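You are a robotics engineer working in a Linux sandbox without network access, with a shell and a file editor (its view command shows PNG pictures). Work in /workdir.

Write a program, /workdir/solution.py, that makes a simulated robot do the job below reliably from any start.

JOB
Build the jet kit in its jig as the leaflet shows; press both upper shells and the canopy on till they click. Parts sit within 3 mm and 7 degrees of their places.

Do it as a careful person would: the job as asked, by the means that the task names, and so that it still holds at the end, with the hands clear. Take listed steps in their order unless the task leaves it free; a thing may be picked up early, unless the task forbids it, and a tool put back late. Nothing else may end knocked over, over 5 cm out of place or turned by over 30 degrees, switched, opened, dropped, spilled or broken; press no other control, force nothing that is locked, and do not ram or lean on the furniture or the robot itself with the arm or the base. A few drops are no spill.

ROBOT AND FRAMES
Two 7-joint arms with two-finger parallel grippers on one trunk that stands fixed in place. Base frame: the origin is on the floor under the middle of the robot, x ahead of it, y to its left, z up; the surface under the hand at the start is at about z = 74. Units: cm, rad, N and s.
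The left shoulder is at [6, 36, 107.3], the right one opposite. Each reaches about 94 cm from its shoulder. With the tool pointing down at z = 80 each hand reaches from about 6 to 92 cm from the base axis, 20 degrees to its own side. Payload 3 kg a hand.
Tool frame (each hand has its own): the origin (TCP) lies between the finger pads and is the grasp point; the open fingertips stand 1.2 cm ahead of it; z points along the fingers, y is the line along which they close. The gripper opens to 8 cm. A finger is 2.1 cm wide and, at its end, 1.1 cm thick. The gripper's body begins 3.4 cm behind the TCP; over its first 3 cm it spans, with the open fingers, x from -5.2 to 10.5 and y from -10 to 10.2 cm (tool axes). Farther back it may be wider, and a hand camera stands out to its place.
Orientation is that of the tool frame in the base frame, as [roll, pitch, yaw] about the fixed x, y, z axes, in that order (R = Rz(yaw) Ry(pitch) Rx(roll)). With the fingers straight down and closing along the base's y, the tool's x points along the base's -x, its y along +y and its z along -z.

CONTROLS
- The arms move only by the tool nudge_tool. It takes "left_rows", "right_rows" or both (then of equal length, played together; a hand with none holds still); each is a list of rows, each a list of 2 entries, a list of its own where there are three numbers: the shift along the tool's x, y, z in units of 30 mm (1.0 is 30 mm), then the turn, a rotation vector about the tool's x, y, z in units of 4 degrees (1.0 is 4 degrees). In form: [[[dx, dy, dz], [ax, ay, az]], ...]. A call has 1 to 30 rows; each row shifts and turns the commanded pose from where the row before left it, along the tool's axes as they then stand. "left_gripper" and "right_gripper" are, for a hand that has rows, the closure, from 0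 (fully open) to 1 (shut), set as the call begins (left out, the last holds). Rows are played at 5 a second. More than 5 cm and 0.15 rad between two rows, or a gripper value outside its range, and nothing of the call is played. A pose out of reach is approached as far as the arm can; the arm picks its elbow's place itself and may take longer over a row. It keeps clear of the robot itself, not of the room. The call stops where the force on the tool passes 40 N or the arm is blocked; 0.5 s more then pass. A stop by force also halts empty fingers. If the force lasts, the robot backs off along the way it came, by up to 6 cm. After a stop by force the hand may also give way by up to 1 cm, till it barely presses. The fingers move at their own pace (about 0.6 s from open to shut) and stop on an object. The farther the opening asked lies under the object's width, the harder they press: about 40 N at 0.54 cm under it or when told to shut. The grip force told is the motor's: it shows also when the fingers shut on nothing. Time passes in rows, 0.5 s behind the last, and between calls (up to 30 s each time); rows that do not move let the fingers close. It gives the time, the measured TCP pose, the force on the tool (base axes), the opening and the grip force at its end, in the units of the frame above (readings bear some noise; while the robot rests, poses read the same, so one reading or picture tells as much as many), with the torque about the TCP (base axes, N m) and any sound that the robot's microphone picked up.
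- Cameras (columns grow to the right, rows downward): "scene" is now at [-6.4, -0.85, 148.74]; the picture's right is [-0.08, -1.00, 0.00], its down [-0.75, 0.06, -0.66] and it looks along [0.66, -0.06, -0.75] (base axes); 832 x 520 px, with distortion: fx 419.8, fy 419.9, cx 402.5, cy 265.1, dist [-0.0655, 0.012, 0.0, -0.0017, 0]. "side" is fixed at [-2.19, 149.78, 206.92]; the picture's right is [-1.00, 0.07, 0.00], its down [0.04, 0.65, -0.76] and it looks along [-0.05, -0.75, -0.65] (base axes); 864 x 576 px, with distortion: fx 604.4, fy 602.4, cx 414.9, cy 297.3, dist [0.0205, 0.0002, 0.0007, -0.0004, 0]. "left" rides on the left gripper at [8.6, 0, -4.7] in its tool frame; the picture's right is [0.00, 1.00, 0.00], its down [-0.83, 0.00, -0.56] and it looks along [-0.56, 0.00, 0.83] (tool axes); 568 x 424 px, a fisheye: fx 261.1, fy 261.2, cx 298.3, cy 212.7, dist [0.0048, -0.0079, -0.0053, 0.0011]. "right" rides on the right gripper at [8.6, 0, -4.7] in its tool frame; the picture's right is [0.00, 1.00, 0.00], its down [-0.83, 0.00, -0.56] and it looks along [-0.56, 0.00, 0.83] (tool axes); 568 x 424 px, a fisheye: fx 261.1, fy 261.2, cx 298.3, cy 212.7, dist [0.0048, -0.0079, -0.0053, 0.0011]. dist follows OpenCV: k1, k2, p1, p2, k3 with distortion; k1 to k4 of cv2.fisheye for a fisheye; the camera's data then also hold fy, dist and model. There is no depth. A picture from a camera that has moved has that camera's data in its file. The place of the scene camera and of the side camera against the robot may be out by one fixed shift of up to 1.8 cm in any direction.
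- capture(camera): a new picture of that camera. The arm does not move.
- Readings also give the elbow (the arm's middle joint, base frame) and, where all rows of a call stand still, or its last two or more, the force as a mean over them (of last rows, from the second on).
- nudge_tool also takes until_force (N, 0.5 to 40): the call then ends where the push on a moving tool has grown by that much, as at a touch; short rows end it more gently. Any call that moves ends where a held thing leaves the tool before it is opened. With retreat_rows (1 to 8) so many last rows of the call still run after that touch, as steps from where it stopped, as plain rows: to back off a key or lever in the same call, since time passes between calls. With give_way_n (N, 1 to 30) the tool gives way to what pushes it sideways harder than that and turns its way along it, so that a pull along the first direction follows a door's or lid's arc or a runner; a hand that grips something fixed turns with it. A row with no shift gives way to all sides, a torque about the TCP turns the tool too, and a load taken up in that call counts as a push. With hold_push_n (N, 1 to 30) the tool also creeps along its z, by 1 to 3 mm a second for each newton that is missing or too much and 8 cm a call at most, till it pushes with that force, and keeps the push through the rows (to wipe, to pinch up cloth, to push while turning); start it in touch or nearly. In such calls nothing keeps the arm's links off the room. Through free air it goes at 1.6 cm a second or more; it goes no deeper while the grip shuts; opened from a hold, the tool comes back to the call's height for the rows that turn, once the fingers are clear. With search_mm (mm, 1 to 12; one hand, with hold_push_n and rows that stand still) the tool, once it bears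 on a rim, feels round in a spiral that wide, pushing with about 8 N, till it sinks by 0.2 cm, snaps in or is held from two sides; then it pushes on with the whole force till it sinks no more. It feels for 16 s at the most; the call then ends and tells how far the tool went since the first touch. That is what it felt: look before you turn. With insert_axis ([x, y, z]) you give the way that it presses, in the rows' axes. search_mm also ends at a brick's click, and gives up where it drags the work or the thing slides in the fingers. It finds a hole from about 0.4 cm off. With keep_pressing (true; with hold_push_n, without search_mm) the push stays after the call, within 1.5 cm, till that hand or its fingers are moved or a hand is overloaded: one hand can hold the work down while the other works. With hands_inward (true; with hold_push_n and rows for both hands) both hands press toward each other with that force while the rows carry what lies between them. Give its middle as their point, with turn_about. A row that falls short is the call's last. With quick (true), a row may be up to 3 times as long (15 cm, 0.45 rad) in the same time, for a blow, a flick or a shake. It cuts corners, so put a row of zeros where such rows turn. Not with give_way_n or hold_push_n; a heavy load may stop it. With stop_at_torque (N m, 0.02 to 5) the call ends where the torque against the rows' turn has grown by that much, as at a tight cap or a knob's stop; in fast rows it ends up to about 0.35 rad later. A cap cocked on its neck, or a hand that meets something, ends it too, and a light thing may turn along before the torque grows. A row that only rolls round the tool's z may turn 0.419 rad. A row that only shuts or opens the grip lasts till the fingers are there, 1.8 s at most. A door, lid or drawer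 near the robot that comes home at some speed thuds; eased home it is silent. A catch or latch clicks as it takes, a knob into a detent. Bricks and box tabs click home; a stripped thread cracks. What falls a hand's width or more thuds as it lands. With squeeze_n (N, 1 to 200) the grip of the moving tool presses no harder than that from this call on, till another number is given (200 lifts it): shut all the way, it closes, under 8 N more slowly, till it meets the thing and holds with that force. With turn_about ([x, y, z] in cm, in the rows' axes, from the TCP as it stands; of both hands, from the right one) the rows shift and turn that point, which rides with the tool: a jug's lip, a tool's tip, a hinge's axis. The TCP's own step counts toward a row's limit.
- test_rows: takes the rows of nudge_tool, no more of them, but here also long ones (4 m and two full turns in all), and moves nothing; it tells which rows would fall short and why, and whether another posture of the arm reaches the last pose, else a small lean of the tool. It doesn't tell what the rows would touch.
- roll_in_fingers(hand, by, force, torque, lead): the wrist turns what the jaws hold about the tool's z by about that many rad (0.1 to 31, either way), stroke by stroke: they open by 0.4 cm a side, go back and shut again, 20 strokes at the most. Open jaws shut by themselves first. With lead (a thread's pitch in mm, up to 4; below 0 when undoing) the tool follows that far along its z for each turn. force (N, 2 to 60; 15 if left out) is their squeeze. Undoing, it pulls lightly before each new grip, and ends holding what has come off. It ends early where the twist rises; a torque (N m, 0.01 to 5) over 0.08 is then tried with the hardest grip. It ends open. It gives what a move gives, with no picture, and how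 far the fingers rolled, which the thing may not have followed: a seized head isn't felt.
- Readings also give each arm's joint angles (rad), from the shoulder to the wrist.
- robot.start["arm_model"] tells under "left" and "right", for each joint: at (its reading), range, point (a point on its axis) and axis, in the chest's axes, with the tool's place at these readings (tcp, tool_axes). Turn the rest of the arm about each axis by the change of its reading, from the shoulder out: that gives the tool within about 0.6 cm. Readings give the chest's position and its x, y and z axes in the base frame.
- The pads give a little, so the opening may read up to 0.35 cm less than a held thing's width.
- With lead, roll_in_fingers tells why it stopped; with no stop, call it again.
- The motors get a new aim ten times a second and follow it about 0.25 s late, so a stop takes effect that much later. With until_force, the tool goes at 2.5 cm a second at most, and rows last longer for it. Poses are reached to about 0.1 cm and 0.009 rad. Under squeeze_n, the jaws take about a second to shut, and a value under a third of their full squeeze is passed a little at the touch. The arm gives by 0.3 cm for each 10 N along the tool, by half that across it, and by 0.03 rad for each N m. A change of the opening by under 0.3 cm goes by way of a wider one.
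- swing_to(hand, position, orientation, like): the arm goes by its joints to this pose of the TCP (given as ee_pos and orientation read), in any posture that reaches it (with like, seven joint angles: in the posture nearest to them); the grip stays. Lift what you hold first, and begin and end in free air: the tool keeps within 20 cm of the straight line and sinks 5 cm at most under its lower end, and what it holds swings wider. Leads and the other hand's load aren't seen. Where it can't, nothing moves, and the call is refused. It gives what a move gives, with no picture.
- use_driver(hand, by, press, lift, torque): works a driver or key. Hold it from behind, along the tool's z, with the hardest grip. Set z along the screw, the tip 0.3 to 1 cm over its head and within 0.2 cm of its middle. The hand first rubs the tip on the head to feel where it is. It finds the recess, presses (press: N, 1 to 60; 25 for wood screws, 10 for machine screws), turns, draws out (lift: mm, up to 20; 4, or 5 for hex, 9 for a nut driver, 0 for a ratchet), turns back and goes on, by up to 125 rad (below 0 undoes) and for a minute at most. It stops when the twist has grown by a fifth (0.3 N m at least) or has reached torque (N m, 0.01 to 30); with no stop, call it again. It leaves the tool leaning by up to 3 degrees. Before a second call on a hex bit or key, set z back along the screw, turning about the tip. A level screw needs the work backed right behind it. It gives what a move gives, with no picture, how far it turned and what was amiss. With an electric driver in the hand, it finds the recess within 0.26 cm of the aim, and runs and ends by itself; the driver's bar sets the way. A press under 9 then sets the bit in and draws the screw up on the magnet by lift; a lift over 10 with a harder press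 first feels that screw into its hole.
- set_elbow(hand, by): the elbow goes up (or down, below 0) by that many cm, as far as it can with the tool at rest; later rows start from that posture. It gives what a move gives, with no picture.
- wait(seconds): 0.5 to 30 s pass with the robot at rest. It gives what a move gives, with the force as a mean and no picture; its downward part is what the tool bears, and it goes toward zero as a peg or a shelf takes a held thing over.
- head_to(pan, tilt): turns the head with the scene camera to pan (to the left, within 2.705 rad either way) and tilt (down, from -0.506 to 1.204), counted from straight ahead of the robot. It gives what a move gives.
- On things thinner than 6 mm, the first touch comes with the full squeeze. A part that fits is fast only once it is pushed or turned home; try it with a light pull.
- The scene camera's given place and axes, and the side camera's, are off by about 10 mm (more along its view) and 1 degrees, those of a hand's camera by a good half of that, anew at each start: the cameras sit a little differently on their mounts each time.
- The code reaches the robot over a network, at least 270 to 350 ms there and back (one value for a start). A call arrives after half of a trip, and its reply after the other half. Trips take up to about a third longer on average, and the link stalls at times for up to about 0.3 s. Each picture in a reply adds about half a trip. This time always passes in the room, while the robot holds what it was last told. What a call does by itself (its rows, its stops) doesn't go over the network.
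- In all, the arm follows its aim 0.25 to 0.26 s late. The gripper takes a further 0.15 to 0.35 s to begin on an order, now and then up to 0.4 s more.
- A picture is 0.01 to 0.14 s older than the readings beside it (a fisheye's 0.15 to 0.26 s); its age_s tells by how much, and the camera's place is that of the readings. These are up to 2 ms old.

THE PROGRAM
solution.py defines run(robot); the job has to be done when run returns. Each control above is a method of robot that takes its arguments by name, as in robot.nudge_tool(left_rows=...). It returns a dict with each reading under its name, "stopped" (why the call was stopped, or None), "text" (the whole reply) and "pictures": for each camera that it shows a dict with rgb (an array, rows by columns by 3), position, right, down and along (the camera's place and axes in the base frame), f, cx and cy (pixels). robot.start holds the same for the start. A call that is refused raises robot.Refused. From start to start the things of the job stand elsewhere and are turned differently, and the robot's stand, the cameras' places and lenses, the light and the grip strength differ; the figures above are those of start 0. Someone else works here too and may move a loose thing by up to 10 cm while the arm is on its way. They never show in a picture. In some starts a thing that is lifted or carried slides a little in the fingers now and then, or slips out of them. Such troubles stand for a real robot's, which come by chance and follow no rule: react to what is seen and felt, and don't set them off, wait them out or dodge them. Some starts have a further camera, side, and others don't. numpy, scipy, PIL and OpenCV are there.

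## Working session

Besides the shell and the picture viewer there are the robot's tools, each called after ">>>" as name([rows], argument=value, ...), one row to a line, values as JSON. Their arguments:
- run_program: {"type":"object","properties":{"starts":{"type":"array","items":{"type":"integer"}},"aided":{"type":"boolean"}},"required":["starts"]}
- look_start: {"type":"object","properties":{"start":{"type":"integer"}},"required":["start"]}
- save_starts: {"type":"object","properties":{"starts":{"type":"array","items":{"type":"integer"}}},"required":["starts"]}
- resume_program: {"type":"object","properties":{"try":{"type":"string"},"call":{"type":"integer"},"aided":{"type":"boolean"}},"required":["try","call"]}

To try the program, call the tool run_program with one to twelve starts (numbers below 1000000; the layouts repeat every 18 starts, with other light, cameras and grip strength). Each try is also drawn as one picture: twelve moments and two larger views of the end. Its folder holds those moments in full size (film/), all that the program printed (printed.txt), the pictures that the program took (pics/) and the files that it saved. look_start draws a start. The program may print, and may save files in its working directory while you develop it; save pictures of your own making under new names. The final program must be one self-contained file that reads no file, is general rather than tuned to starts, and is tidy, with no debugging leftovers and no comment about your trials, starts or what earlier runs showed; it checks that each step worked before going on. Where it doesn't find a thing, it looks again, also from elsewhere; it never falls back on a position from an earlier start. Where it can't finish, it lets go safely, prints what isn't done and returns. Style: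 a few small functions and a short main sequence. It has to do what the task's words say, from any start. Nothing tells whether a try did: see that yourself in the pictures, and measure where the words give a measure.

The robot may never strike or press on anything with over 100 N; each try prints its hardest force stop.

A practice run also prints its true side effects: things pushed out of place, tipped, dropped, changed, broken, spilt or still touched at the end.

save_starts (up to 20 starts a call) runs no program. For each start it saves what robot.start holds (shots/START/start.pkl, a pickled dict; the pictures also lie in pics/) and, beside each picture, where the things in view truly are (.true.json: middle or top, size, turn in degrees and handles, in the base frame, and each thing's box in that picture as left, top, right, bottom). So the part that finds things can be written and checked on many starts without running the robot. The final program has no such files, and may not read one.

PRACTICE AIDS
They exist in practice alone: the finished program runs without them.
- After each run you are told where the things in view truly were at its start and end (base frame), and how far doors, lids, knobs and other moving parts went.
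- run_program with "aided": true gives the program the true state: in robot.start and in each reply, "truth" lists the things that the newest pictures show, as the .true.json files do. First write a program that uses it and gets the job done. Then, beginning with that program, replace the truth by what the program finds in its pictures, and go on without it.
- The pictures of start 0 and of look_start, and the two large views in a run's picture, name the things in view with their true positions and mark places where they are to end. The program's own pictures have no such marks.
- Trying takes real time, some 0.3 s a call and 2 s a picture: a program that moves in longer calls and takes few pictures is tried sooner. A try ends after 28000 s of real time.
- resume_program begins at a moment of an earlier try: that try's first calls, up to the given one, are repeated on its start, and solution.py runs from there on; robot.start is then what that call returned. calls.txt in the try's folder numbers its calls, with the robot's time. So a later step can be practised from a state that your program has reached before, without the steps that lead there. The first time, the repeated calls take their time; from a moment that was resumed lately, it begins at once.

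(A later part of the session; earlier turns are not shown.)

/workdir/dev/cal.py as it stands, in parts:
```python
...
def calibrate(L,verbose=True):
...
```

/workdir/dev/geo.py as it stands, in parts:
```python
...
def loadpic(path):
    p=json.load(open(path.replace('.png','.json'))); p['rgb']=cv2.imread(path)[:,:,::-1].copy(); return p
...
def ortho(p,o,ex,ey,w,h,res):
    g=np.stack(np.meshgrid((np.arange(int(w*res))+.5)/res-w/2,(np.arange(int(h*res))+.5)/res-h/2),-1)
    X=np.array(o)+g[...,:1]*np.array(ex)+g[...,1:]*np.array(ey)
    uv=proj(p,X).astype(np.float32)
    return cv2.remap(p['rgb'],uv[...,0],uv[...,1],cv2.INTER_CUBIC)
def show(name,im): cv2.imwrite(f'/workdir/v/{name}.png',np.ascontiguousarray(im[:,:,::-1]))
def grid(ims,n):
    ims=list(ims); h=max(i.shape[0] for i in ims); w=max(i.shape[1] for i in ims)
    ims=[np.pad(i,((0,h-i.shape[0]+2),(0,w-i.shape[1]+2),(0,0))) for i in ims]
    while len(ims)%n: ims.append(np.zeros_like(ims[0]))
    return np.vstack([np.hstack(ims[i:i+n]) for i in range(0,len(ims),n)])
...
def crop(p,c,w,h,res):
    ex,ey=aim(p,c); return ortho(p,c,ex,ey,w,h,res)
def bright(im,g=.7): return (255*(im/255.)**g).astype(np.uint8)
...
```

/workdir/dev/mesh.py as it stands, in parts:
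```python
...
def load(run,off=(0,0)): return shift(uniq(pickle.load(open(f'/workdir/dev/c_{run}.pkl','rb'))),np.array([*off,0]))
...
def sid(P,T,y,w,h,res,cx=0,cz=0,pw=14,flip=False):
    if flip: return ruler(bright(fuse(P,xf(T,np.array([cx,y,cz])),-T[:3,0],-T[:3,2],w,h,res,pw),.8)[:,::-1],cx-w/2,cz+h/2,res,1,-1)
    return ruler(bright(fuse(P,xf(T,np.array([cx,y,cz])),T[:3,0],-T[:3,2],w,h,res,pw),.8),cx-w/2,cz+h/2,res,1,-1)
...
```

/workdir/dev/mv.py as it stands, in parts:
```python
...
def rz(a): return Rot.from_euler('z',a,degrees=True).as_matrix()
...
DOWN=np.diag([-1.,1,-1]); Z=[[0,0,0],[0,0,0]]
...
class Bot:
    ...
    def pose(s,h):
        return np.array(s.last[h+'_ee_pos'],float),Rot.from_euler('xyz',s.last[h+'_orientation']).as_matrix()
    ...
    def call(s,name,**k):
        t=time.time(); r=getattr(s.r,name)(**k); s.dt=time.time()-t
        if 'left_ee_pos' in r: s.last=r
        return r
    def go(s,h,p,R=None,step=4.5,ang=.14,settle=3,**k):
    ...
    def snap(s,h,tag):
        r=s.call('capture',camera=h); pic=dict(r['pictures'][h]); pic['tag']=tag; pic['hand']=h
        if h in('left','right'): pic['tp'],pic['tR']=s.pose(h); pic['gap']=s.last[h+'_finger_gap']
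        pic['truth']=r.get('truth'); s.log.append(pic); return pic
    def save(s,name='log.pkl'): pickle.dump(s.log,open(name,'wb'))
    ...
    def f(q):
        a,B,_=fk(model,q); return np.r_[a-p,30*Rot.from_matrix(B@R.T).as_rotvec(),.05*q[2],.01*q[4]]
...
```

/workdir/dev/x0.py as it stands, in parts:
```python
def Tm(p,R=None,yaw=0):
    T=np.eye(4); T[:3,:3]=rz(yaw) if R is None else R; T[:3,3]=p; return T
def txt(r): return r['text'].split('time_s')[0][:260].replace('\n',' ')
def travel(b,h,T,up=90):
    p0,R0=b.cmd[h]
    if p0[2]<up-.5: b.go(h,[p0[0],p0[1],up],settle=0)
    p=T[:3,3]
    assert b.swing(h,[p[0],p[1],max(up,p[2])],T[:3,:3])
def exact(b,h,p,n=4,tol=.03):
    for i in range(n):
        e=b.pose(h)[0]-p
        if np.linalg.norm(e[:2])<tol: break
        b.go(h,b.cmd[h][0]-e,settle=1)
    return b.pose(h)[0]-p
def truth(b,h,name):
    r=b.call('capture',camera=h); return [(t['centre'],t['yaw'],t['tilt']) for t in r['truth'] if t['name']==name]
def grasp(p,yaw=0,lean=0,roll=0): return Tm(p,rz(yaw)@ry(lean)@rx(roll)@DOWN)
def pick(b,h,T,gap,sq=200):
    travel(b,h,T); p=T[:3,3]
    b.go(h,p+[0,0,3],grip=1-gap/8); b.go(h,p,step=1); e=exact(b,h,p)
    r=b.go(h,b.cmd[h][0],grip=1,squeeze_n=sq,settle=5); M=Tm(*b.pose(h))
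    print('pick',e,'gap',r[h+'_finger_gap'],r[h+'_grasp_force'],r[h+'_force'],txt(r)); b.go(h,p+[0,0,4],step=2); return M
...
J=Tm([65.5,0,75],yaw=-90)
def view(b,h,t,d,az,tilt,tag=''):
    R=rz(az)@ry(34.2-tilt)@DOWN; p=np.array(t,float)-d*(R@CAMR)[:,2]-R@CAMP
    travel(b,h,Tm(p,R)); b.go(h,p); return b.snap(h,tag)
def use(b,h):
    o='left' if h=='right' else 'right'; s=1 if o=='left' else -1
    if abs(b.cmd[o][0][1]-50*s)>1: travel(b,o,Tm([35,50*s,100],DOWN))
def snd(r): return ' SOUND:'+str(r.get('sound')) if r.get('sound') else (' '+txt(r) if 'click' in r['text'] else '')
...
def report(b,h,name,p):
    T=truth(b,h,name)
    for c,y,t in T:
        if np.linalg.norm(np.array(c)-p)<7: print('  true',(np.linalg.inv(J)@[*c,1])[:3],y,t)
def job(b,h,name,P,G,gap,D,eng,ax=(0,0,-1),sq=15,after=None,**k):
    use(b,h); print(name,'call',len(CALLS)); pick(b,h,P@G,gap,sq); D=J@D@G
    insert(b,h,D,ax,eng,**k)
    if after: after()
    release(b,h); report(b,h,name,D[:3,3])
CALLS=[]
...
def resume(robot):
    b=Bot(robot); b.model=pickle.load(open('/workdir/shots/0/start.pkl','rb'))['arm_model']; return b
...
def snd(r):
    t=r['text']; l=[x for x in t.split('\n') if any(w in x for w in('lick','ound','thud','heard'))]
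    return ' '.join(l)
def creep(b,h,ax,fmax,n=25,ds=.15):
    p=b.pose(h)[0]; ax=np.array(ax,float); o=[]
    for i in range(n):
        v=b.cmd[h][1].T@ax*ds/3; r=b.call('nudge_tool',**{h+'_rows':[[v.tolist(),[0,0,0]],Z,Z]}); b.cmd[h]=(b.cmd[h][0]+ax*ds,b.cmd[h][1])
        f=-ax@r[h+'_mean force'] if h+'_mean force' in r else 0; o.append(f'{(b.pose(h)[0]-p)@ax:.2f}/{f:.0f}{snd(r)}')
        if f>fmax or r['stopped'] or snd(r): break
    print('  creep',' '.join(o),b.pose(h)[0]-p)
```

>>> resume_program(try="012_start0", call=243, aided=true)

```text
start 0: the program ran to its end; ended at 1010 s after 323 calls; force stops 0; side effects: none; picture: runs/015_start0/film.png
truly, at the start (base frame, cm): nose ballast middle [56.5, 39.0, 74.7], turned -143.0 degrees; cockpit tub middle [46.5, -14.3, 75.0], turned 83.0 degrees; ejection seat middle [47.3, 2.3, 75.5], turned -3.0 degrees; ejection seat middle [47.2, -8.3, 75.5], turned -111.0 degrees; air intake middle [64.4, 16.6, 76.1], turned -160.0 degrees; jet engine middle [54.5, -11.2, 76.0], turned -180.0 degrees; exhaust nozzle middle [53.0, -29.1, 76.1], turned 18.0 degrees; port kit wing middle [72.8, -31.0, 76.7], turned -90.0 degrees; tail fin middle [52.5, -41.9, 77.9], turned -90.0 degrees; air intake middle [57.7, 7.2, 76.1], turned -148.0 degrees; jet engine middle [54.5, -21.0, 76.0], turned -180.0 degrees; exhaust nozzle middle [53.0, -34.9, 76.1], turned 18.0 degrees; starboard kit wing middle [71.7, -41.0, 76.7], turned -90.0 degrees; tail fin middle [57.3, -41.9, 77.9], turned -90.0 degrees; spar carrier middle [72.7, 22.0, 76.2], turned -90.0 degrees; tailplane middle [71.9, 35.8, 75.9], turned -151.0 degrees
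truly, at the end (base frame, cm): nose ballast middle [65.5, 8.6, 78.3], turned -90.0 degrees; cockpit tub middle [65.6, 4.0, 78.6], turned -89.0 degrees; ejection seat middle [65.6, 5.3, 79.5], turned -89.0 degrees; ejection seat middle [65.6, 2.5, 79.5], turned -90.0 degrees; air intake middle [68.6, 2.4, 78.7], turned -90.0 degrees; exhaust nozzle middle [53.0, -29.1, 76.1], turned 117.0 degrees; port kit wing middle [72.8, -31.0, 76.7], turned -90.0 degrees; tail fin middle [61.5, -34.4, 75.2], turned -88.0 degrees; air intake middle [62.5, 2.3, 78.7], turned -90.0 degrees; exhaust nozzle middle [53.0, -34.9, 76.1], turned 126.0 degrees; starboard kit wing middle [71.7, -41.0, 76.7], turned -90.0 degrees; tail fin middle [68.3, -16.2, 83.4], turned -89.0 degrees; spar carrier middle [65.6, -5.4, 78.8], turned -89.0 degrees; tailplane middle [65.6, -18.1, 78.5], turned -90.0 degrees; nose cone middle [52.5, 18.1, 76.7], turned 90.0 degrees; upper fuselage middle [65.6, -9.5, 79.8], turned -89.0 degrees
  try (0, 0) [0.04 0.02 0.44] 
  try (1, 0) [ 0.14 -0.05  0.47] 
  try (0, 1) [-0.02 -0.2   0.49] 
  try (-1, 0) [-0.09 -0.02  1.66] 
  try (0, -1) [-0.07  0.17  0.49] 
  try (1, 1) [ 0.13 -0.    0.44] 
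  try (-1, 1) [-0.09 -0.15  1.59] 
  try (-1, -1) [-0.11  0.12  1.53] 
  try (1, -1) [0.15 0.2  0.46] 
  creep 0.09/-0 0.30/0 0.44/0 0.54/-0 0.70/-0 0.83/-0 0.95/-0 1.07/-0 1.22/1 1.23/3 1.23/7 1.24/8 1.24/12 1.24/14 1.25/18 [ 0.13 -0.08 -1.25]
SHORT left [65.7   5.97 79.2 ] [65.78  5.94 80.17] None | 
  open 4.25 [0.2, -0.3, 0.2] 
SHORT left [65.78  5.94 84.17] [65.71  6.01 83.2 ] None | 
rear 73
[ 0.029 -0.09   0.01 ] 2.01
  try (0, 0) [ 0.06 -0.02  0.65] 
  try (1, 0) [0.11 0.06 0.62] 
  try (0, 1) [ 0.01 -0.    1.18] 
  try (-1, 0) [-0.12 -0.04  1.17] 
  try (0, -1) [0.04 0.22 0.64] 
  try (1, 1) [ 0.09 -0.21  0.61] 
  try (-1, 1) [-0.11 -0.11  1.19] 
  try (-1, -1) [-0.12  0.14  1.17] 
  try (1, -1) [0.24 0.15 0.68] 
  creep 0.20/-1 0.34/-0 0.48/-0 0.58/-0 0.75/-0 0.85/-0 1.07/-1 1.10/1 1.12/6 1.13/10 1.14/11 1.15/13 1.15/15 1.17/17 [ 0.17  0.17 -1.17]
SHORT right [65.65 -6.9  81.95] [65.78 -6.75 82.87] None | 
  open 2.5 [0.3, 0.4, -0.2] 
SHORT right [65.78 -6.75 86.87] [65.55 -6.96 86.02] None | 
tail fin call 169
pick [-0.02  0.01  0.01] gap 0.3 17.1 [0.8, -0.3, 0.7] 
  try (0, 0) [-0.03  0.07  1.11] 
  try (1, 0) [ 0.16 -0.06  0.93] 
  try (0, 1) [ 0.01 -0.11  1.06] 
  try (-1, 0) [-0.04  0.02  1.02] 
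  try (0, -1) [0.01 0.1  1.03] 
  try (1, 1) [ 0.16 -0.12  0.95] 
  try (-1, 1) [-0.17 -0.08  1.17] 
  try (-1, -1) [-0.16  0.19  1.09] 
  try (1, -1) [0.16 0.14 1.08] 
  creep 0.01/2 0.03/4 0.07/6 0.09/7 0.72/5 0.75/1 0.79/3 0.82/5 0.85/7 0.93/8 [ 0.23 -0.07 -0.93]
  open 0.81 [0.1, -1.0, -0.4] 
  true [16.5  3.   8.4] -90.0 3
tail fin call 252
pick [-0.05  0.03  0.1 ] gap 0.31 16.6 [0.2, 0.2, -0.4] 
  try (0, 0) [ 0.02  0.06 -0.42] 
  creep 0.05/2 0.08/4 0.14/6 0.19/7 0.28/9 [ 0.11 -0.07 -0.28]
SHORT right [ 62.94 -16.66  83.11] [ 63.03 -16.72  83.71] None | 
  open 0.4 [-0.2, 0.3, -0.7] 
  true [16.1  2.8  8.4] -89.0 0
canopy call 282
pick [-0.02  0.05  0.01] gap 2.4 12.1 [0.3, 0.5, 0.0] 
  try (0, 0) [-0.01 -0.01  0.23] heard: snap
  creep 0.05/2 0.16/4 0.16/7 0.18/11 0.18/12 0.19/14 0.21/16 [ 0.06 -0.06 -0.21]
SHORT left [65.49  4.01 81.46] [65.51  3.93 82.32] None | 
  open 2.93 [0.2, 0.1, -0.5] 
SHORT left [65.51  3.93 86.32] [65.46  3.93 85.46] None | 
323
```

```bash
cd /workdir
cat >> dev/x0.py <<'E'
def insert(b,h,D,ax,eng,force=3,back=2.5,hold=4,err=(0,0,0),ok=.2):
    ax=np.array(ax,float); p=D[:3,3]; R=D[:3,:3]
    if np.linalg.norm(b.cmd[h][0]-p)>4: travel(b,h,Tm(p-ax*(eng+back),R),92); b.go(h,p-ax*(eng+back),step=3)
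    b.snap(h,'held'); u=np.cross(ax,[1,0,0] if abs(ax[0])<.5 else [0,1,0]); v=np.cross(ax,u)
    q=p-ax*(eng+.25)+J[:3,:3]@err; b.go(h,q,step=1)
    for i in range(4):
        e=b.pose(h)[0]-q; e-=ax*(e@ax)
        if np.linalg.norm(e)<.035: break
        b.go(h,b.cmd[h][0]-e,settle=1)
    for k in range(3):
        r=b.go(h,b.cmd[h][0]+ax*(-(b.pose(h)[0]-p)@ax+.6),step=.15,until_force=force,settle=0); d=b.pose(h)[0]-p
        print('  touch',J[:3,:3].T@d,snd(r))
        if -d@ax<ok or 'snap' in snd(r): return
        for amp in(.15,.25,.35,.45):
            t=np.linspace(0,1,21); pts=amp*(np.sin(4*np.pi*t)[:,None]*u+np.sin(2*np.pi*t)[:,None]*v)
            rows=[[(R.T@s/3).tolist(),[0,0,0]] for s in np.diff(pts,axis=0)]
            kw={} if (R.T@ax)[2]>.999 else dict(insert_axis=(R.T@ax).tolist())
            r=b.call('nudge_tool',**{h+'_rows':rows},hold_push_n=hold,**kw); b.cmd[h]=(b.pose(h)[0],R); d2=b.pose(h)[0]-p
            print('   rub',amp,J[:3,:3].T@d2,r[h+'_force'],round(b.dt,1),snd(r),txt(r))
            if -d2@ax<ok or 'snap' in snd(r): return
            if (d2-d)@ax>.15: break
        else: raise SystemExit('no')
def release(b,h,more=.5,out=(0,0,4)):
    g=b.last[h+'_finger_gap']; r=b.call('nudge_tool',**{h+'_rows':[Z]*4,h+'_gripper':max(0,1-(g+more)/8)}); print('  open',r[h+'_finger_gap'],r[h+'_force'],snd(r))
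    r=b.go(h,b.cmd[h][0]+out,step=1)
E
cat > /tmp/x.py <<'E'
def run(robot):
    b=resume(robot); L,R='left','right'; d=2.6; h=L
    insert(b,h,J@Tm([-4.92,0,d])@grasp([-1.2,0,2.1],180),(0,0,-1),1.8,err=(.15,.05,0)); creep(b,h,(0,0,-1),10); release(b,h)
    use(b,R); print('rear',len(CALLS)); G=grasp([6.3,0,4.2],0); T=Tm([77.01,-2.58,75],yaw=-89.9)@G; h=R
    travel(b,h,T); p=T[:3,3]; b.go(h,p+[0,0,3],grip=.5); b.go(h,p,step=1); e=exact(b,h,p); r=b.go(h,b.cmd[h][0],grip=1,squeeze_n=40,settle=5); print(e,r[h+'_finger_gap'])
    b.go(h,p+[2.7,0,.1],step=.5); b.go(h,p+[2.7,0,6],step=1)
    insert(b,h,J@Tm([.36,0,d])@G,(0,0,-1),2,back=3); creep(b,h,(0,0,-1),10); release(b,h)
    for a in[(0,55),(60,40),(0,10),(-70,40),(120,30)]: view(b,R,(J@[13,0,4,1])[:3],17,*a,'jet')
    print(truth(b,R,'upper fuselage')); b.save(); print(len(CALLS))
E
cat dev/mv.py dev/x0.py /tmp/x.py > solution.py
```

```text
(no output)
```

>>> resume_program(try="012_start0", call=243, aided=true)

```text
start 0: the program ran to its end; ended at 605 s after 64 calls; force stops 0; side effects: none; picture: runs/016_start0/film.png
truly, at the start (base frame, cm): nose ballast middle [56.5, 39.0, 74.7], turned -143.0 degrees; cockpit tub middle [46.5, -14.3, 75.0], turned 83.0 degrees; ejection seat middle [47.3, 2.3, 75.5], turned -3.0 degrees; ejection seat middle [47.2, -8.3, 75.5], turned -111.0 degrees; air intake middle [64.4, 16.6, 76.1], turned -160.0 degrees; jet engine middle [54.5, -11.2, 76.0], turned -180.0 degrees; exhaust nozzle middle [53.0, -29.1, 76.1], turned 18.0 degrees; port kit wing middle [72.8, -31.0, 76.7], turned -90.0 degrees; tail fin middle [52.5, -41.9, 77.9], turned -90.0 degrees; air intake middle [57.7, 7.2, 76.1], turned -148.0 degrees; jet engine middle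 [54.5, -21.0, 76.0], turned -180.0 degrees; exhaust nozzle middle [53.0, -34.9, 76.1], turned 18.0 degrees; starboard kit wing middle [71.7, -41.0, 76.7], turned -90.0 degrees; tail fin middle [57.3, -41.9, 77.9], turned -90.0 degrees; spar carrier middle [72.7, 22.0, 76.2], turned -90.0 degrees; tailplane middle [71.9, 35.8, 75.9], turned -151.0 degrees
truly, at the end (base frame, cm): nose ballast middle [65.5, 8.6, 78.3], turned -90.0 degrees; cockpit tub middle [65.5, 4.0, 78.6], turned -90.0 degrees; ejection seat middle [65.5, 5.3, 79.5], turned -90.0 degrees; ejection seat middle [65.5, 2.6, 79.5], turned -90.0 degrees; air intake middle [68.6, 2.3, 78.7], turned -90.0 degrees; exhaust nozzle middle [53.0, -29.1, 76.1], turned 18.0 degrees; port kit wing middle [72.8, -31.0, 76.7], turned -90.0 degrees; tail fin middle [52.5, -41.9, 77.9], turned -90.0 degrees; air intake middle [62.4, 2.4, 78.7], turned -90.0 degrees; exhaust nozzle middle [53.0, -34.9, 76.1], turned 18.0 degrees; starboard kit wing middle [71.7, -41.0, 76.7], turned -90.0 degrees; tail fin middle [57.3, -41.9, 77.9], turned -90.0 degrees; spar carrier middle [65.5, -5.4, 78.8], turned -90.0 degrees; tailplane middle [65.5, -18.1, 78.5], turned -90.0 degrees; nose cone middle [52.5, 18.1, 76.7], turned 90.0 degrees; upper fuselage middle [65.5, -9.5, 79.6], turned -90.0 degrees
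  touch [0.04 0.03 0.46] 
   rub 0.15 [ 0.07  0.08 -0.05] [-1.0, 1.3, 4.1] 6.5 heard: snap 
  creep 0.01/7 0.01/8 0.01/13 [ 0.    0.   -0.01]
  open 4.26 [0.6, -0.1, -1.0] 
rear 15
[-0.021 -0.05  -0.01 ] 2.02
  touch [-0.   -0.05  0.24] heard: snap
  creep 0.15/-2 0.23/-1 0.23/2 0.24/5 0.24/7 0.24/11 [ 0.03 -0.03 -0.24]
  open 2.52 [0.0, 0.2, 0.4] 
[]
64
```

```bash
cd /workdir
tail -4 runs/016_start0/calls.txt
cat >> dev/x0.py <<'E'
def sidelook(b,h,c,az,tilt=70,d=13):
    o='left' if h=='right' else 'right'; view(b,o,c,d,az,tilt,'side'); use(b,h)
E
cat > /tmp/x.py <<'E'
def run(robot):
    b=resume(robot); L,R='left','right'; d=2.6
    for x,y in((57.35,2.62),(52.55,-2.62)):
        G=grasp([1,0,4],0); use(b,R); print('fin',len(CALLS)); pick(b,R,Tm([x,-41.28,75],yaw=-90)@G,2,25)
        if y>0:
            travel(b,R,Tm([55,-8,88],rz(0)@DOWN)); b.go(R,[55,-8,84]); sidelook(b,R,[55,-8,82.5],-90,75,22)
        insert(b,R,J@Tm([15.70,y,d+3.6-.92])@G,(0,0,-1),.9); creep(b,R,(0,0,-1),6); release(b,R); report(b,R,'tail fin',b.cmd[R][0]-[0,0,4])
    job(b,L,'canopy',Tm([50.04,39.42,74],yaw=177.2),grasp([0,0,2.35],180),4,Tm([-4.0,0,d+2.33]),.4,after=lambda:creep(b,L,(0,0,-1),10))
    for a in[(0,55),(-60,40),(-130,30)]: view(b,L,(J@[-5,0,4,1])[:3],15,*a,'jet')
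    use(b,R); b.go(R,b.cmd[R][0]); b.save(); print(len(CALLS))
E
cat dev/mv.py dev/x0.py /tmp/x.py > solution.py
```

```text
304 602.3 s swing_to
305 603.9 s nudge_tool
306 604.2 s capture
307 604.7 s capture
```

>>> resume_program(try="016_start0", call=305, aided=true)

```text
start 0: the program crashed; ended at 631 s after 13 calls; force stops 0; side effects: kit fin1 is still touched; picture: runs/017_start0/film.png
truly, at the start (base frame, cm): nose ballast middle [56.5, 39.0, 74.7], turned -143.0 degrees; cockpit tub middle [46.5, -14.3, 75.0], turned 83.0 degrees; ejection seat middle [47.3, 2.3, 75.5], turned -3.0 degrees; ejection seat middle [47.2, -8.3, 75.5], turned -111.0 degrees; air intake middle [64.4, 16.6, 76.1], turned -160.0 degrees; jet engine middle [54.5, -11.2, 76.0], turned -180.0 degrees; exhaust nozzle middle [53.0, -29.1, 76.1], turned 18.0 degrees; port kit wing middle [72.8, -31.0, 76.7], turned -90.0 degrees; tail fin middle [52.5, -41.9, 77.9], turned -90.0 degrees; air intake middle [57.7, 7.2, 76.1], turned -148.0 degrees; jet engine middle [54.5, -21.0, 76.0], turned -180.0 degrees; exhaust nozzle middle [53.0, -34.9, 76.1], turned 18.0 degrees; starboard kit wing middle [71.7, -41.0, 76.7], turned -90.0 degrees; tail fin middle [57.3, -41.9, 77.9], turned -90.0 degrees; spar carrier middle [72.7, 22.0, 76.2], turned -90.0 degrees; tailplane middle [71.9, 35.8, 75.9], turned -151.0 degrees
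truly, at the end (base frame, cm): nose ballast middle [65.5, 8.6, 78.3], turned -90.0 degrees; cockpit tub middle [65.5, 4.0, 78.6], turned -90.0 degrees; ejection seat middle [65.5, 5.3, 79.5], turned -90.0 degrees; ejection seat middle [65.5, 2.5, 79.5], turned -90.0 degrees; air intake middle [68.6, 2.3, 78.7], turned -90.0 degrees; jet engine middle [67.2, -11.0, 78.6], turned 178.0 degrees; exhaust nozzle middle [53.0, -29.1, 76.1], turned 18.0 degrees; port kit wing middle [72.8, -31.0, 76.7], turned -90.0 degrees; tail fin middle [52.5, -41.9, 77.9], turned -90.0 degrees; air intake middle [62.5, 2.4, 78.7], turned -90.0 degrees; jet engine middle [63.8, -11.0, 78.6], turned 6.0 degrees; exhaust nozzle middle [53.0, -34.9, 76.1], turned 18.0 degrees; starboard kit wing middle [71.7, -41.0, 76.7], turned -90.0 degrees; tail fin middle [54.7, -8.0, 82.9], turned 0.0 degrees; spar carrier middle [65.5, -5.4, 78.8], turned -90.0 degrees; tailplane middle [65.6, -18.2, 78.5], turned -90.0 degrees
fin 0
pick [-0.02  0.    0.01] gap 0.27 24.5 [0.4, -0.1, 0.4] 
REFUSED [55.     3.67  90.249] 0.0 [ 0.48   0.312  0.013  2.193  1.23   0.653 -2.108] it found no way there; nothing moved
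Traceback (most recent call last):
  File "solution.py", line 187, in run
    travel(b,R,Tm([55,-8,88],rz(0)@DOWN)); b.go(R,[55,-8,84]); sidelook(b,R,[55,-8,82.5],-90,75,22)
                                                               ~~~~~~~~^^^^^^^^^^^^^^^^^^^^^^^^^^^^
  File "solution.py", line 181, in sidelook
    o='left' if h=='right' else 'right'; view(b,o,c,d,az,tilt,'side'); use(b,h)
                                         ~~~~^^^^^^^^^^^^^^^^^^^^^^^^
  File "solution.py", line 93, in view
    travel(b,h,Tm(p,R)); b.go(h,p); return b.snap(h,tag)
    ~~~~~~^^^^^^^^^^^^^
  File "solution.py", line 74, in travel
    assert b.swing(h,[p[0],p[1],max(up,p[2])],T[:3,:3])
           ~~~~~~~^^^^^^^^^^^^^^^^^^^^^^^^^^^^^^^^^^^^^
AssertionError
```

```bash
cd /workdir; sed -i 's/sidelook(b,R,\[55,-8,82.5\],-90,75,22)/sidelook(b,R,[55,-8,82.5],-90,75,31)/' /tmp/x.py; cat dev/mv.py dev/x0.py /tmp/x.py > solution.py
```

```text
(no output)
```

>>> resume_program(try="016_start0", call=305, aided=true)

```text
start 0: the program ran to its end; ended at 781 s after 94 calls; force stops 0; side effects: none; picture: runs/018_start0/film.png
truly, at the start (base frame, cm): nose ballast middle [56.5, 39.0, 74.7], turned -143.0 degrees; cockpit tub middle [46.5, -14.3, 75.0], turned 83.0 degrees; ejection seat middle [47.3, 2.3, 75.5], turned -3.0 degrees; ejection seat middle [47.2, -8.3, 75.5], turned -111.0 degrees; air intake middle [64.4, 16.6, 76.1], turned -160.0 degrees; jet engine middle [54.5, -11.2, 76.0], turned -180.0 degrees; exhaust nozzle middle [53.0, -29.1, 76.1], turned 18.0 degrees; port kit wing middle [72.8, -31.0, 76.7], turned -90.0 degrees; tail fin middle [52.5, -41.9, 77.9], turned -90.0 degrees; air intake middle [57.7, 7.2, 76.1], turned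 -148.0 degrees; jet engine middle [54.5, -21.0, 76.0], turned -180.0 degrees; exhaust nozzle middle [53.0, -34.9, 76.1], turned 18.0 degrees; starboard kit wing middle [71.7, -41.0, 76.7], turned -90.0 degrees; tail fin middle [57.3, -41.9, 77.9], turned -90.0 degrees; spar carrier middle [72.7, 22.0, 76.2], turned -90.0 degrees; tailplane middle [71.9, 35.8, 75.9], turned -151.0 degrees
truly, at the end (base frame, cm): cockpit tub middle [65.4, 4.0, 78.6], turned -90.0 degrees; ejection seat middle [65.4, 5.3, 79.5], turned -90.0 degrees; ejection seat middle [65.4, 2.6, 79.5], turned -90.0 degrees; air intake middle [68.5, 2.3, 78.7], turned -90.0 degrees; exhaust nozzle middle [53.0, -29.1, 76.1], turned 43.0 degrees; port kit wing middle [72.8, -31.0, 76.7], turned -90.0 degrees; tail fin middle [63.0, -16.3, 83.3], turned -90.0 degrees; air intake middle [62.4, 2.4, 78.7], turned -90.0 degrees; exhaust nozzle middle [53.0, -34.9, 76.1], turned 42.0 degrees; starboard kit wing middle [71.7, -41.0, 76.7], turned -90.0 degrees; tail fin middle [68.1, -16.3, 83.3], turned -90.0 degrees; spar carrier middle [65.5, -5.4, 78.8], turned -90.0 degrees; tailplane middle [65.6, -18.1, 78.5], turned -90.0 degrees; nose cone middle [52.5, 18.1, 76.7], turned 90.0 degrees; upper fuselage middle [65.5, -9.5, 79.6], turned -90.0 degrees; cockpit shell middle [65.4, 4.8, 79.0], turned -90.0 degrees
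fin 0
pick [-0.02  0.    0.01] gap 0.27 24.5 [0.4, -0.1, 0.4] 
  touch [-0.05  0.05  0.13] 
  creep 0.02/2 0.05/6 [-0.04 -0.05 -0.05]
  open 0.78 [0.7, -0.1, -0.9] 
  true [16.3  2.6  8.3] -90.0 0
fin 31
pick [ 0.02  0.12 -0.03] gap 0.28 24.7 [0.2, -0.5, -0.6] 
  touch [-0.08  0.05  0.84] 
   rub 0.15 [-0.1   0.08  0.08] [0.7, 2.3, 1.3] 5.4  
  creep 0.01/4 0.03/8 [ 0.05 -0.04 -0.03]
  open 0.75 [0.7, 0.7, 0.0] 
  true [16.3 -2.5  8.3] -90.0 0
  true [16.3  2.7  8.3] -90.0 0
canopy call 57
pick [ 0.02  0.01 -0.01] gap 2.4 12.3 [-0.4, -0.3, 2.9] 
  touch [-0.05 -0.06  0.07] heard: snap
  creep 0.00/1 0.00/5 0.01/9 0.02/11 [ 0.01 -0.04 -0.02]
  open 2.88 [0.4, 0.8, -0.2] 
94
```

```bash
cd /workdir/dev
tail -3 ../runs/018_start0/calls.txt; cat > /tmp/a.py <<'E'
import sys; sys.path.insert(0,'/workdir/dev')
from m_shell import *
import cal
L=pickle.load(open('../runs/018_start0/log.pkl','rb')); 
A=cal.calibrate(pickle.load(open('../runs/011_start0/log.pkl','rb'))+[p for p in L if p['hand']=='left'])[0][-5:]
print([p['tag'] for p in L])
T=pose([55,-8,84],0)@pose([-1,0,-4])
ims=[sid([A[0]],T,0,9,7,50,cz=2.5,flip=True)]+[bright(cv2.resize(p['rgb'][130:424,150:450],None,fx=1.4,fy=1.4,interpolation=cv2.INTER_CUBIC)) for p in L if p['tag']=='held'][::2]
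ims+=[bright(crop(p,[65.5,3,80],15,12,30)) for p in A[-3:]]
show('a',grid(ims,3))
E
python3 /tmp/a.py
```

```text
397 776.1 s nudge_tool
398 779.6 s swing_to
399 781.2 s nudge_tool
5403 coh [0.847 0.833] e [-0.249 -0.157 -0.059] [-0.47  -0.396 -0.013] m [-0.777 -1.003  0.   ] mad px 0.20666210453094513
['side', 'held', 'held', 'held', 'jet', 'jet', 'jet']
```

View /workdir/v/a.png

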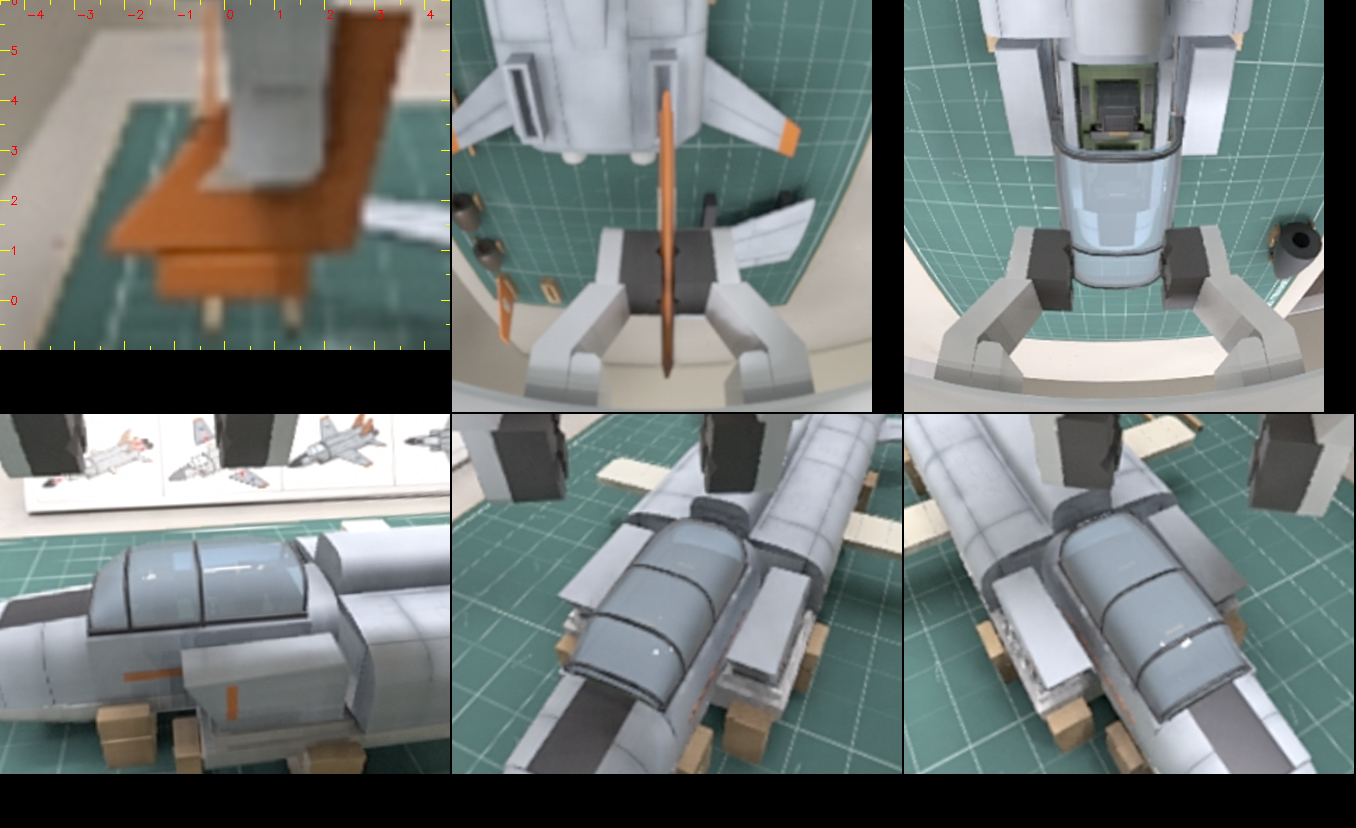

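```bash
cd /workdir; cat > /tmp/x.py <<'E'
def run(robot):
    b=resume(robot); L,R='left','right'; d=2.6; F=(0,1,0)
    def safe(f,*a,**k):
        try: f(*a,**k)
        except SystemExit: print('FAILED'); b.snap(a[1],'fail'); b.save(); raise RuntimeError
    for y0,y in((-27.84,1.7),(-33.64,-1.7)):
        safe(job,b,R,'exhaust nozzle',Tm([53.03,y0,76.1],yaw=-90),grasp([1.8,0,1.0],0,35),3.4,Tm([19.0,y,3.87]),1.5,ax=F,sq=25,after=lambda:(creep(b,R,F,5),b.snap(R,'in')))
    safe(job,b,L,'nose cone',Tm([52.47,15.5,76.72],yaw=-90),grasp([-1.2,0,.85],0),4.6,Tm([-10.41,0,3.4]),1.6,ax=(0,-1,0),sq=25,after=lambda:(creep(b,L,(0,-1,0),5),b.snap(L,'in')))
    safe(job,b,R,'starboard kit wing',Tm([66.0,-39.83,76.74],yaw=-90),grasp([1.7,4.2,.7],-109,-12),7.2,Tm([5.39,4.3,3.76]),3.9,ax=(-1,0,0),sq=25,back=1.5,after=lambda:(creep(b,R,(-1,0,0),5),b.snap(R,'in')))
    safe(job,b,R,'port kit wing',Tm([78.5,-29.83,76.74],yaw=-90),grasp([1.7,-4.2,.7],109,-12),7.2,Tm([5.39,-4.3,3.76]),3.9,ax=(1,0,0),sq=25,back=1.5,after=lambda:(creep(b,R,(1,0,0),5),b.snap(R,'in')))
    b.save(); print(len(CALLS))
E
cat dev/mv.py dev/x0.py /tmp/x.py > solution.py
```

```text
(no output)
```

>>> resume_program(try="018_start0", call=399, aided=true)

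```text
start 0: the program crashed; ended at 938 s after 87 calls; force stops 0; side effects: kit wing1 is still touched; picture: runs/019_start0/film.png
truly, at the start (base frame, cm): nose ballast middle [56.5, 39.0, 74.7], turned -143.0 degrees; cockpit tub middle [46.5, -14.3, 75.0], turned 83.0 degrees; ejection seat middle [47.3, 2.3, 75.5], turned -3.0 degrees; ejection seat middle [47.2, -8.3, 75.5], turned -111.0 degrees; air intake middle [64.4, 16.6, 76.1], turned -160.0 degrees; jet engine middle [54.5, -11.2, 76.0], turned -180.0 degrees; exhaust nozzle middle [53.0, -29.1, 76.1], turned 18.0 degrees; port kit wing middle [72.8, -31.0, 76.7], turned -90.0 degrees; tail fin middle [52.5, -41.9, 77.9], turned -90.0 degrees; air intake middle [57.7, 7.2, 76.1], turned -148.0 degrees; jet engine middle [54.5, -21.0, 76.0], turned -180.0 degrees; exhaust nozzle middle [53.0, -34.9, 76.1], turned 18.0 degrees; starboard kit wing middle [71.7, -41.0, 76.7], turned -90.0 degrees; tail fin middle [57.3, -41.9, 77.9], turned -90.0 degrees; spar carrier middle [72.7, 22.0, 76.2], turned -90.0 degrees; tailplane middle [71.9, 35.8, 75.9], turned -151.0 degrees
truly, at the end (base frame, cm): cockpit tub middle [65.6, 4.0, 78.6], turned -90.0 degrees; ejection seat middle [65.6, 5.3, 79.5], turned -90.0 degrees; ejection seat middle [65.6, 2.5, 79.5], turned -90.0 degrees; air intake middle [68.7, 2.3, 78.7], turned -90.0 degrees; exhaust nozzle middle [67.4, -20.3, 78.7], turned 1.0 degrees; port kit wing middle [73.0, -30.9, 76.7], turned -90.0 degrees; tail fin middle [63.1, -16.3, 83.3], turned -90.0 degrees; air intake middle [62.5, 2.3, 78.7], turned -90.0 degrees; exhaust nozzle middle [64.0, -20.3, 78.7], turned 0.0 degrees; starboard kit wing middle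 [72.1, -40.9, 91.1], turned -90.0 degrees; tail fin middle [68.1, -16.2, 83.3], turned -90.0 degrees; spar carrier middle [65.7, -5.4, 78.8], turned -89.0 degrees; tailplane middle [65.7, -18.1, 78.5], turned -90.0 degrees; nose cone middle [65.6, 13.0, 78.2], turned 165.0 degrees; upper fuselage middle [65.7, -9.5, 79.6], turned -90.0 degrees; cockpit shell middle [65.6, 4.8, 79.0], turned -90.0 degrees
exhaust nozzle call 0
pick [ 0.   -0.03  0.02] gap 2.12 23.6 [0.5, 0.3, 0.3] 
  touch [0.   0.04 0.01] 
  creep 0.00/3 0.01/5 [0.01 0.01 0.03]
  open 2.61 [0.1, 0.0, 0.4] 
  true [20.3  1.6  3.7] 1.0 90
exhaust nozzle call 25
pick [0.04 0.04 0.01] gap 2.11 23.8 [0.1, -0.6, 0.1] 
  touch [-0.04 -0.    0.01] 
  creep 0.04/4 0.04/6 [0.03 0.04 0.09]
  open 2.6 [-0.3, 0.9, 0.4] 
  true [20.2  1.9  3.7] 1.0 90
  true [20.2 -1.4  3.7] 1.0 90
nose cone call 53
pick [-0.01  0.03 -0.01] gap 3.22 22.8 [2.5, 0.5, 2.2] 
  touch [0.01 0.09 0.02] 
  creep 0.01/4 0.02/7 [ 0.02 -0.02  0.  ]
  open 3.73 [0.3, -1.0, 0.3] 
  true [-13.    0.1   3.2] 166.0 90
starboard kit wing call 76
pick [-0.03  0.09  0.  ] gap 6.19 22.3 [-0.2, -0.8, 0.1] 
REFUSED [79.4  -7.09 92.  ] 1.49 [ 0.302  1.229  0.139  0.475  0.002  1.574 -2.45 ] it found no way there; nothing moved
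Traceback (most recent call last):
  File "solution.py", line 190, in run
    safe(job,b,R,'starboard kit wing',Tm([66.0,-39.83,76.74],yaw=-90),grasp([1.7,4.2,.7],-109,-12),7.2,Tm([5.39,4.3,3.76]),3.9,ax=(-1,0,0),sq=25,back=1.5,after=lambda:(creep(b,R,(-1,0,0),5),b.snap(R,'in')))
    ~~~~^^^^^^^^^^^^^^^^^^^^^^^^^^^^^^^^^^^^^^^^^^^^^^^^^^^^^^^^^^^^^^^^^^^^^^^^^^^^^^^^^^^^^^^^^^^^^^^^^^^^^^^^^^^^^^^^^^^^^^^^^^^^^^^^^^^^^^^^^^^^^^^^^^^^^^^^^^^^^^^^^^^^^^^^^^^^^^^^^^^^^^^^^^^^^^^^^^^^^^
  File "solution.py", line 185, in safe
    try: f(*a,**k)
         ~^^^^^^^^
  File "solution.py", line 122, in job
    insert(b,h,D,ax,eng,**k)
    ~~~~~~^^^^^^^^^^^^^^^^^^
  File "solution.py", line 157, in insert
    if np.linalg.norm(b.cmd[h][0]-p)>4: travel(b,h,Tm(p-ax*(eng+back),R),92); b.go(h,p-ax*(eng+back),step=3)
                                        ~~~~~~^^^^^^^^^^^^^^^^^^^^^^^^^^^^^^
  File "solution.py", line 74, in travel
    assert b.swing(h,[p[0],p[1],max(up,p[2])],T[:3,:3])
           ~~~~~~~^^^^^^^^^^^^^^^^^^^^^^^^^^^^^^^^^^^^^
AssertionError
```

```bash
cd /workdir/dev
cat > /tmp/a.py <<'E'
import sys; sys.path.insert(0,'/workdir/dev')
from m_shell import *
OFF=[(0,0),(10,10),(-5,-5),(-15,5),(-10,15),(-5,5),(0,10),(-10,0),(0,10),(10,0),(-20,10),(0,0),(-10,5),(-20,15),(10,10),(-15,5),(0,10),(10,0)]
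ims=[]
for s in range(18):
    p=loadpic(f'/workdir/shots/{s}/pics/000_scene.png')
    im=np.ascontiguousarray(bright(ortho(p,[66+OFF[s][0],-1+OFF[s][1],75],[0,-1,0],[-1,0,0],112,52,4.3),.8)); cv2.putText(im,str(s),(3,15),0,.6,(255,0,0),2); ims.append(im)
    T=json.load(open(f'/workdir/shots/{s}/pics/000_scene.true.json'))['things']
    o=[]
    for t in T:
        c=np.array(t['centre']); d=min(np.hypot(c[0]-6,c[1]-36),np.hypot(c[0]-6,c[1]+36))
        if d>78 and not any(k in t['name'] for k in('wing','fin')): o.append(f"{t['name']} {c[:2]} {t['yaw']:.0f} t{t['tilt']} d{d:.0f}")
    if o: print(s,o)
show('a',grid(ims,3))
E
python3 /tmp/a.py
```

```text
1 ['spar carrier [89.9 32. ] -70 t0 d84', 'tailplane [88.  48.1] -145 t8 d83']
9 ['air intake [83.  12.7] 77 t0 d80', 'tailplane [89.1 39.1] 39 t15 d83']
14 ['air intake [89.6 14.7] 134 t0 d86', 'tailplane [82.8 52.1] -17 t4 d78']
17 ['ejection seat [92.1 17. ] 133 t0 d88', 'air intake [88.3  5.3] 29 t0 d88']
```

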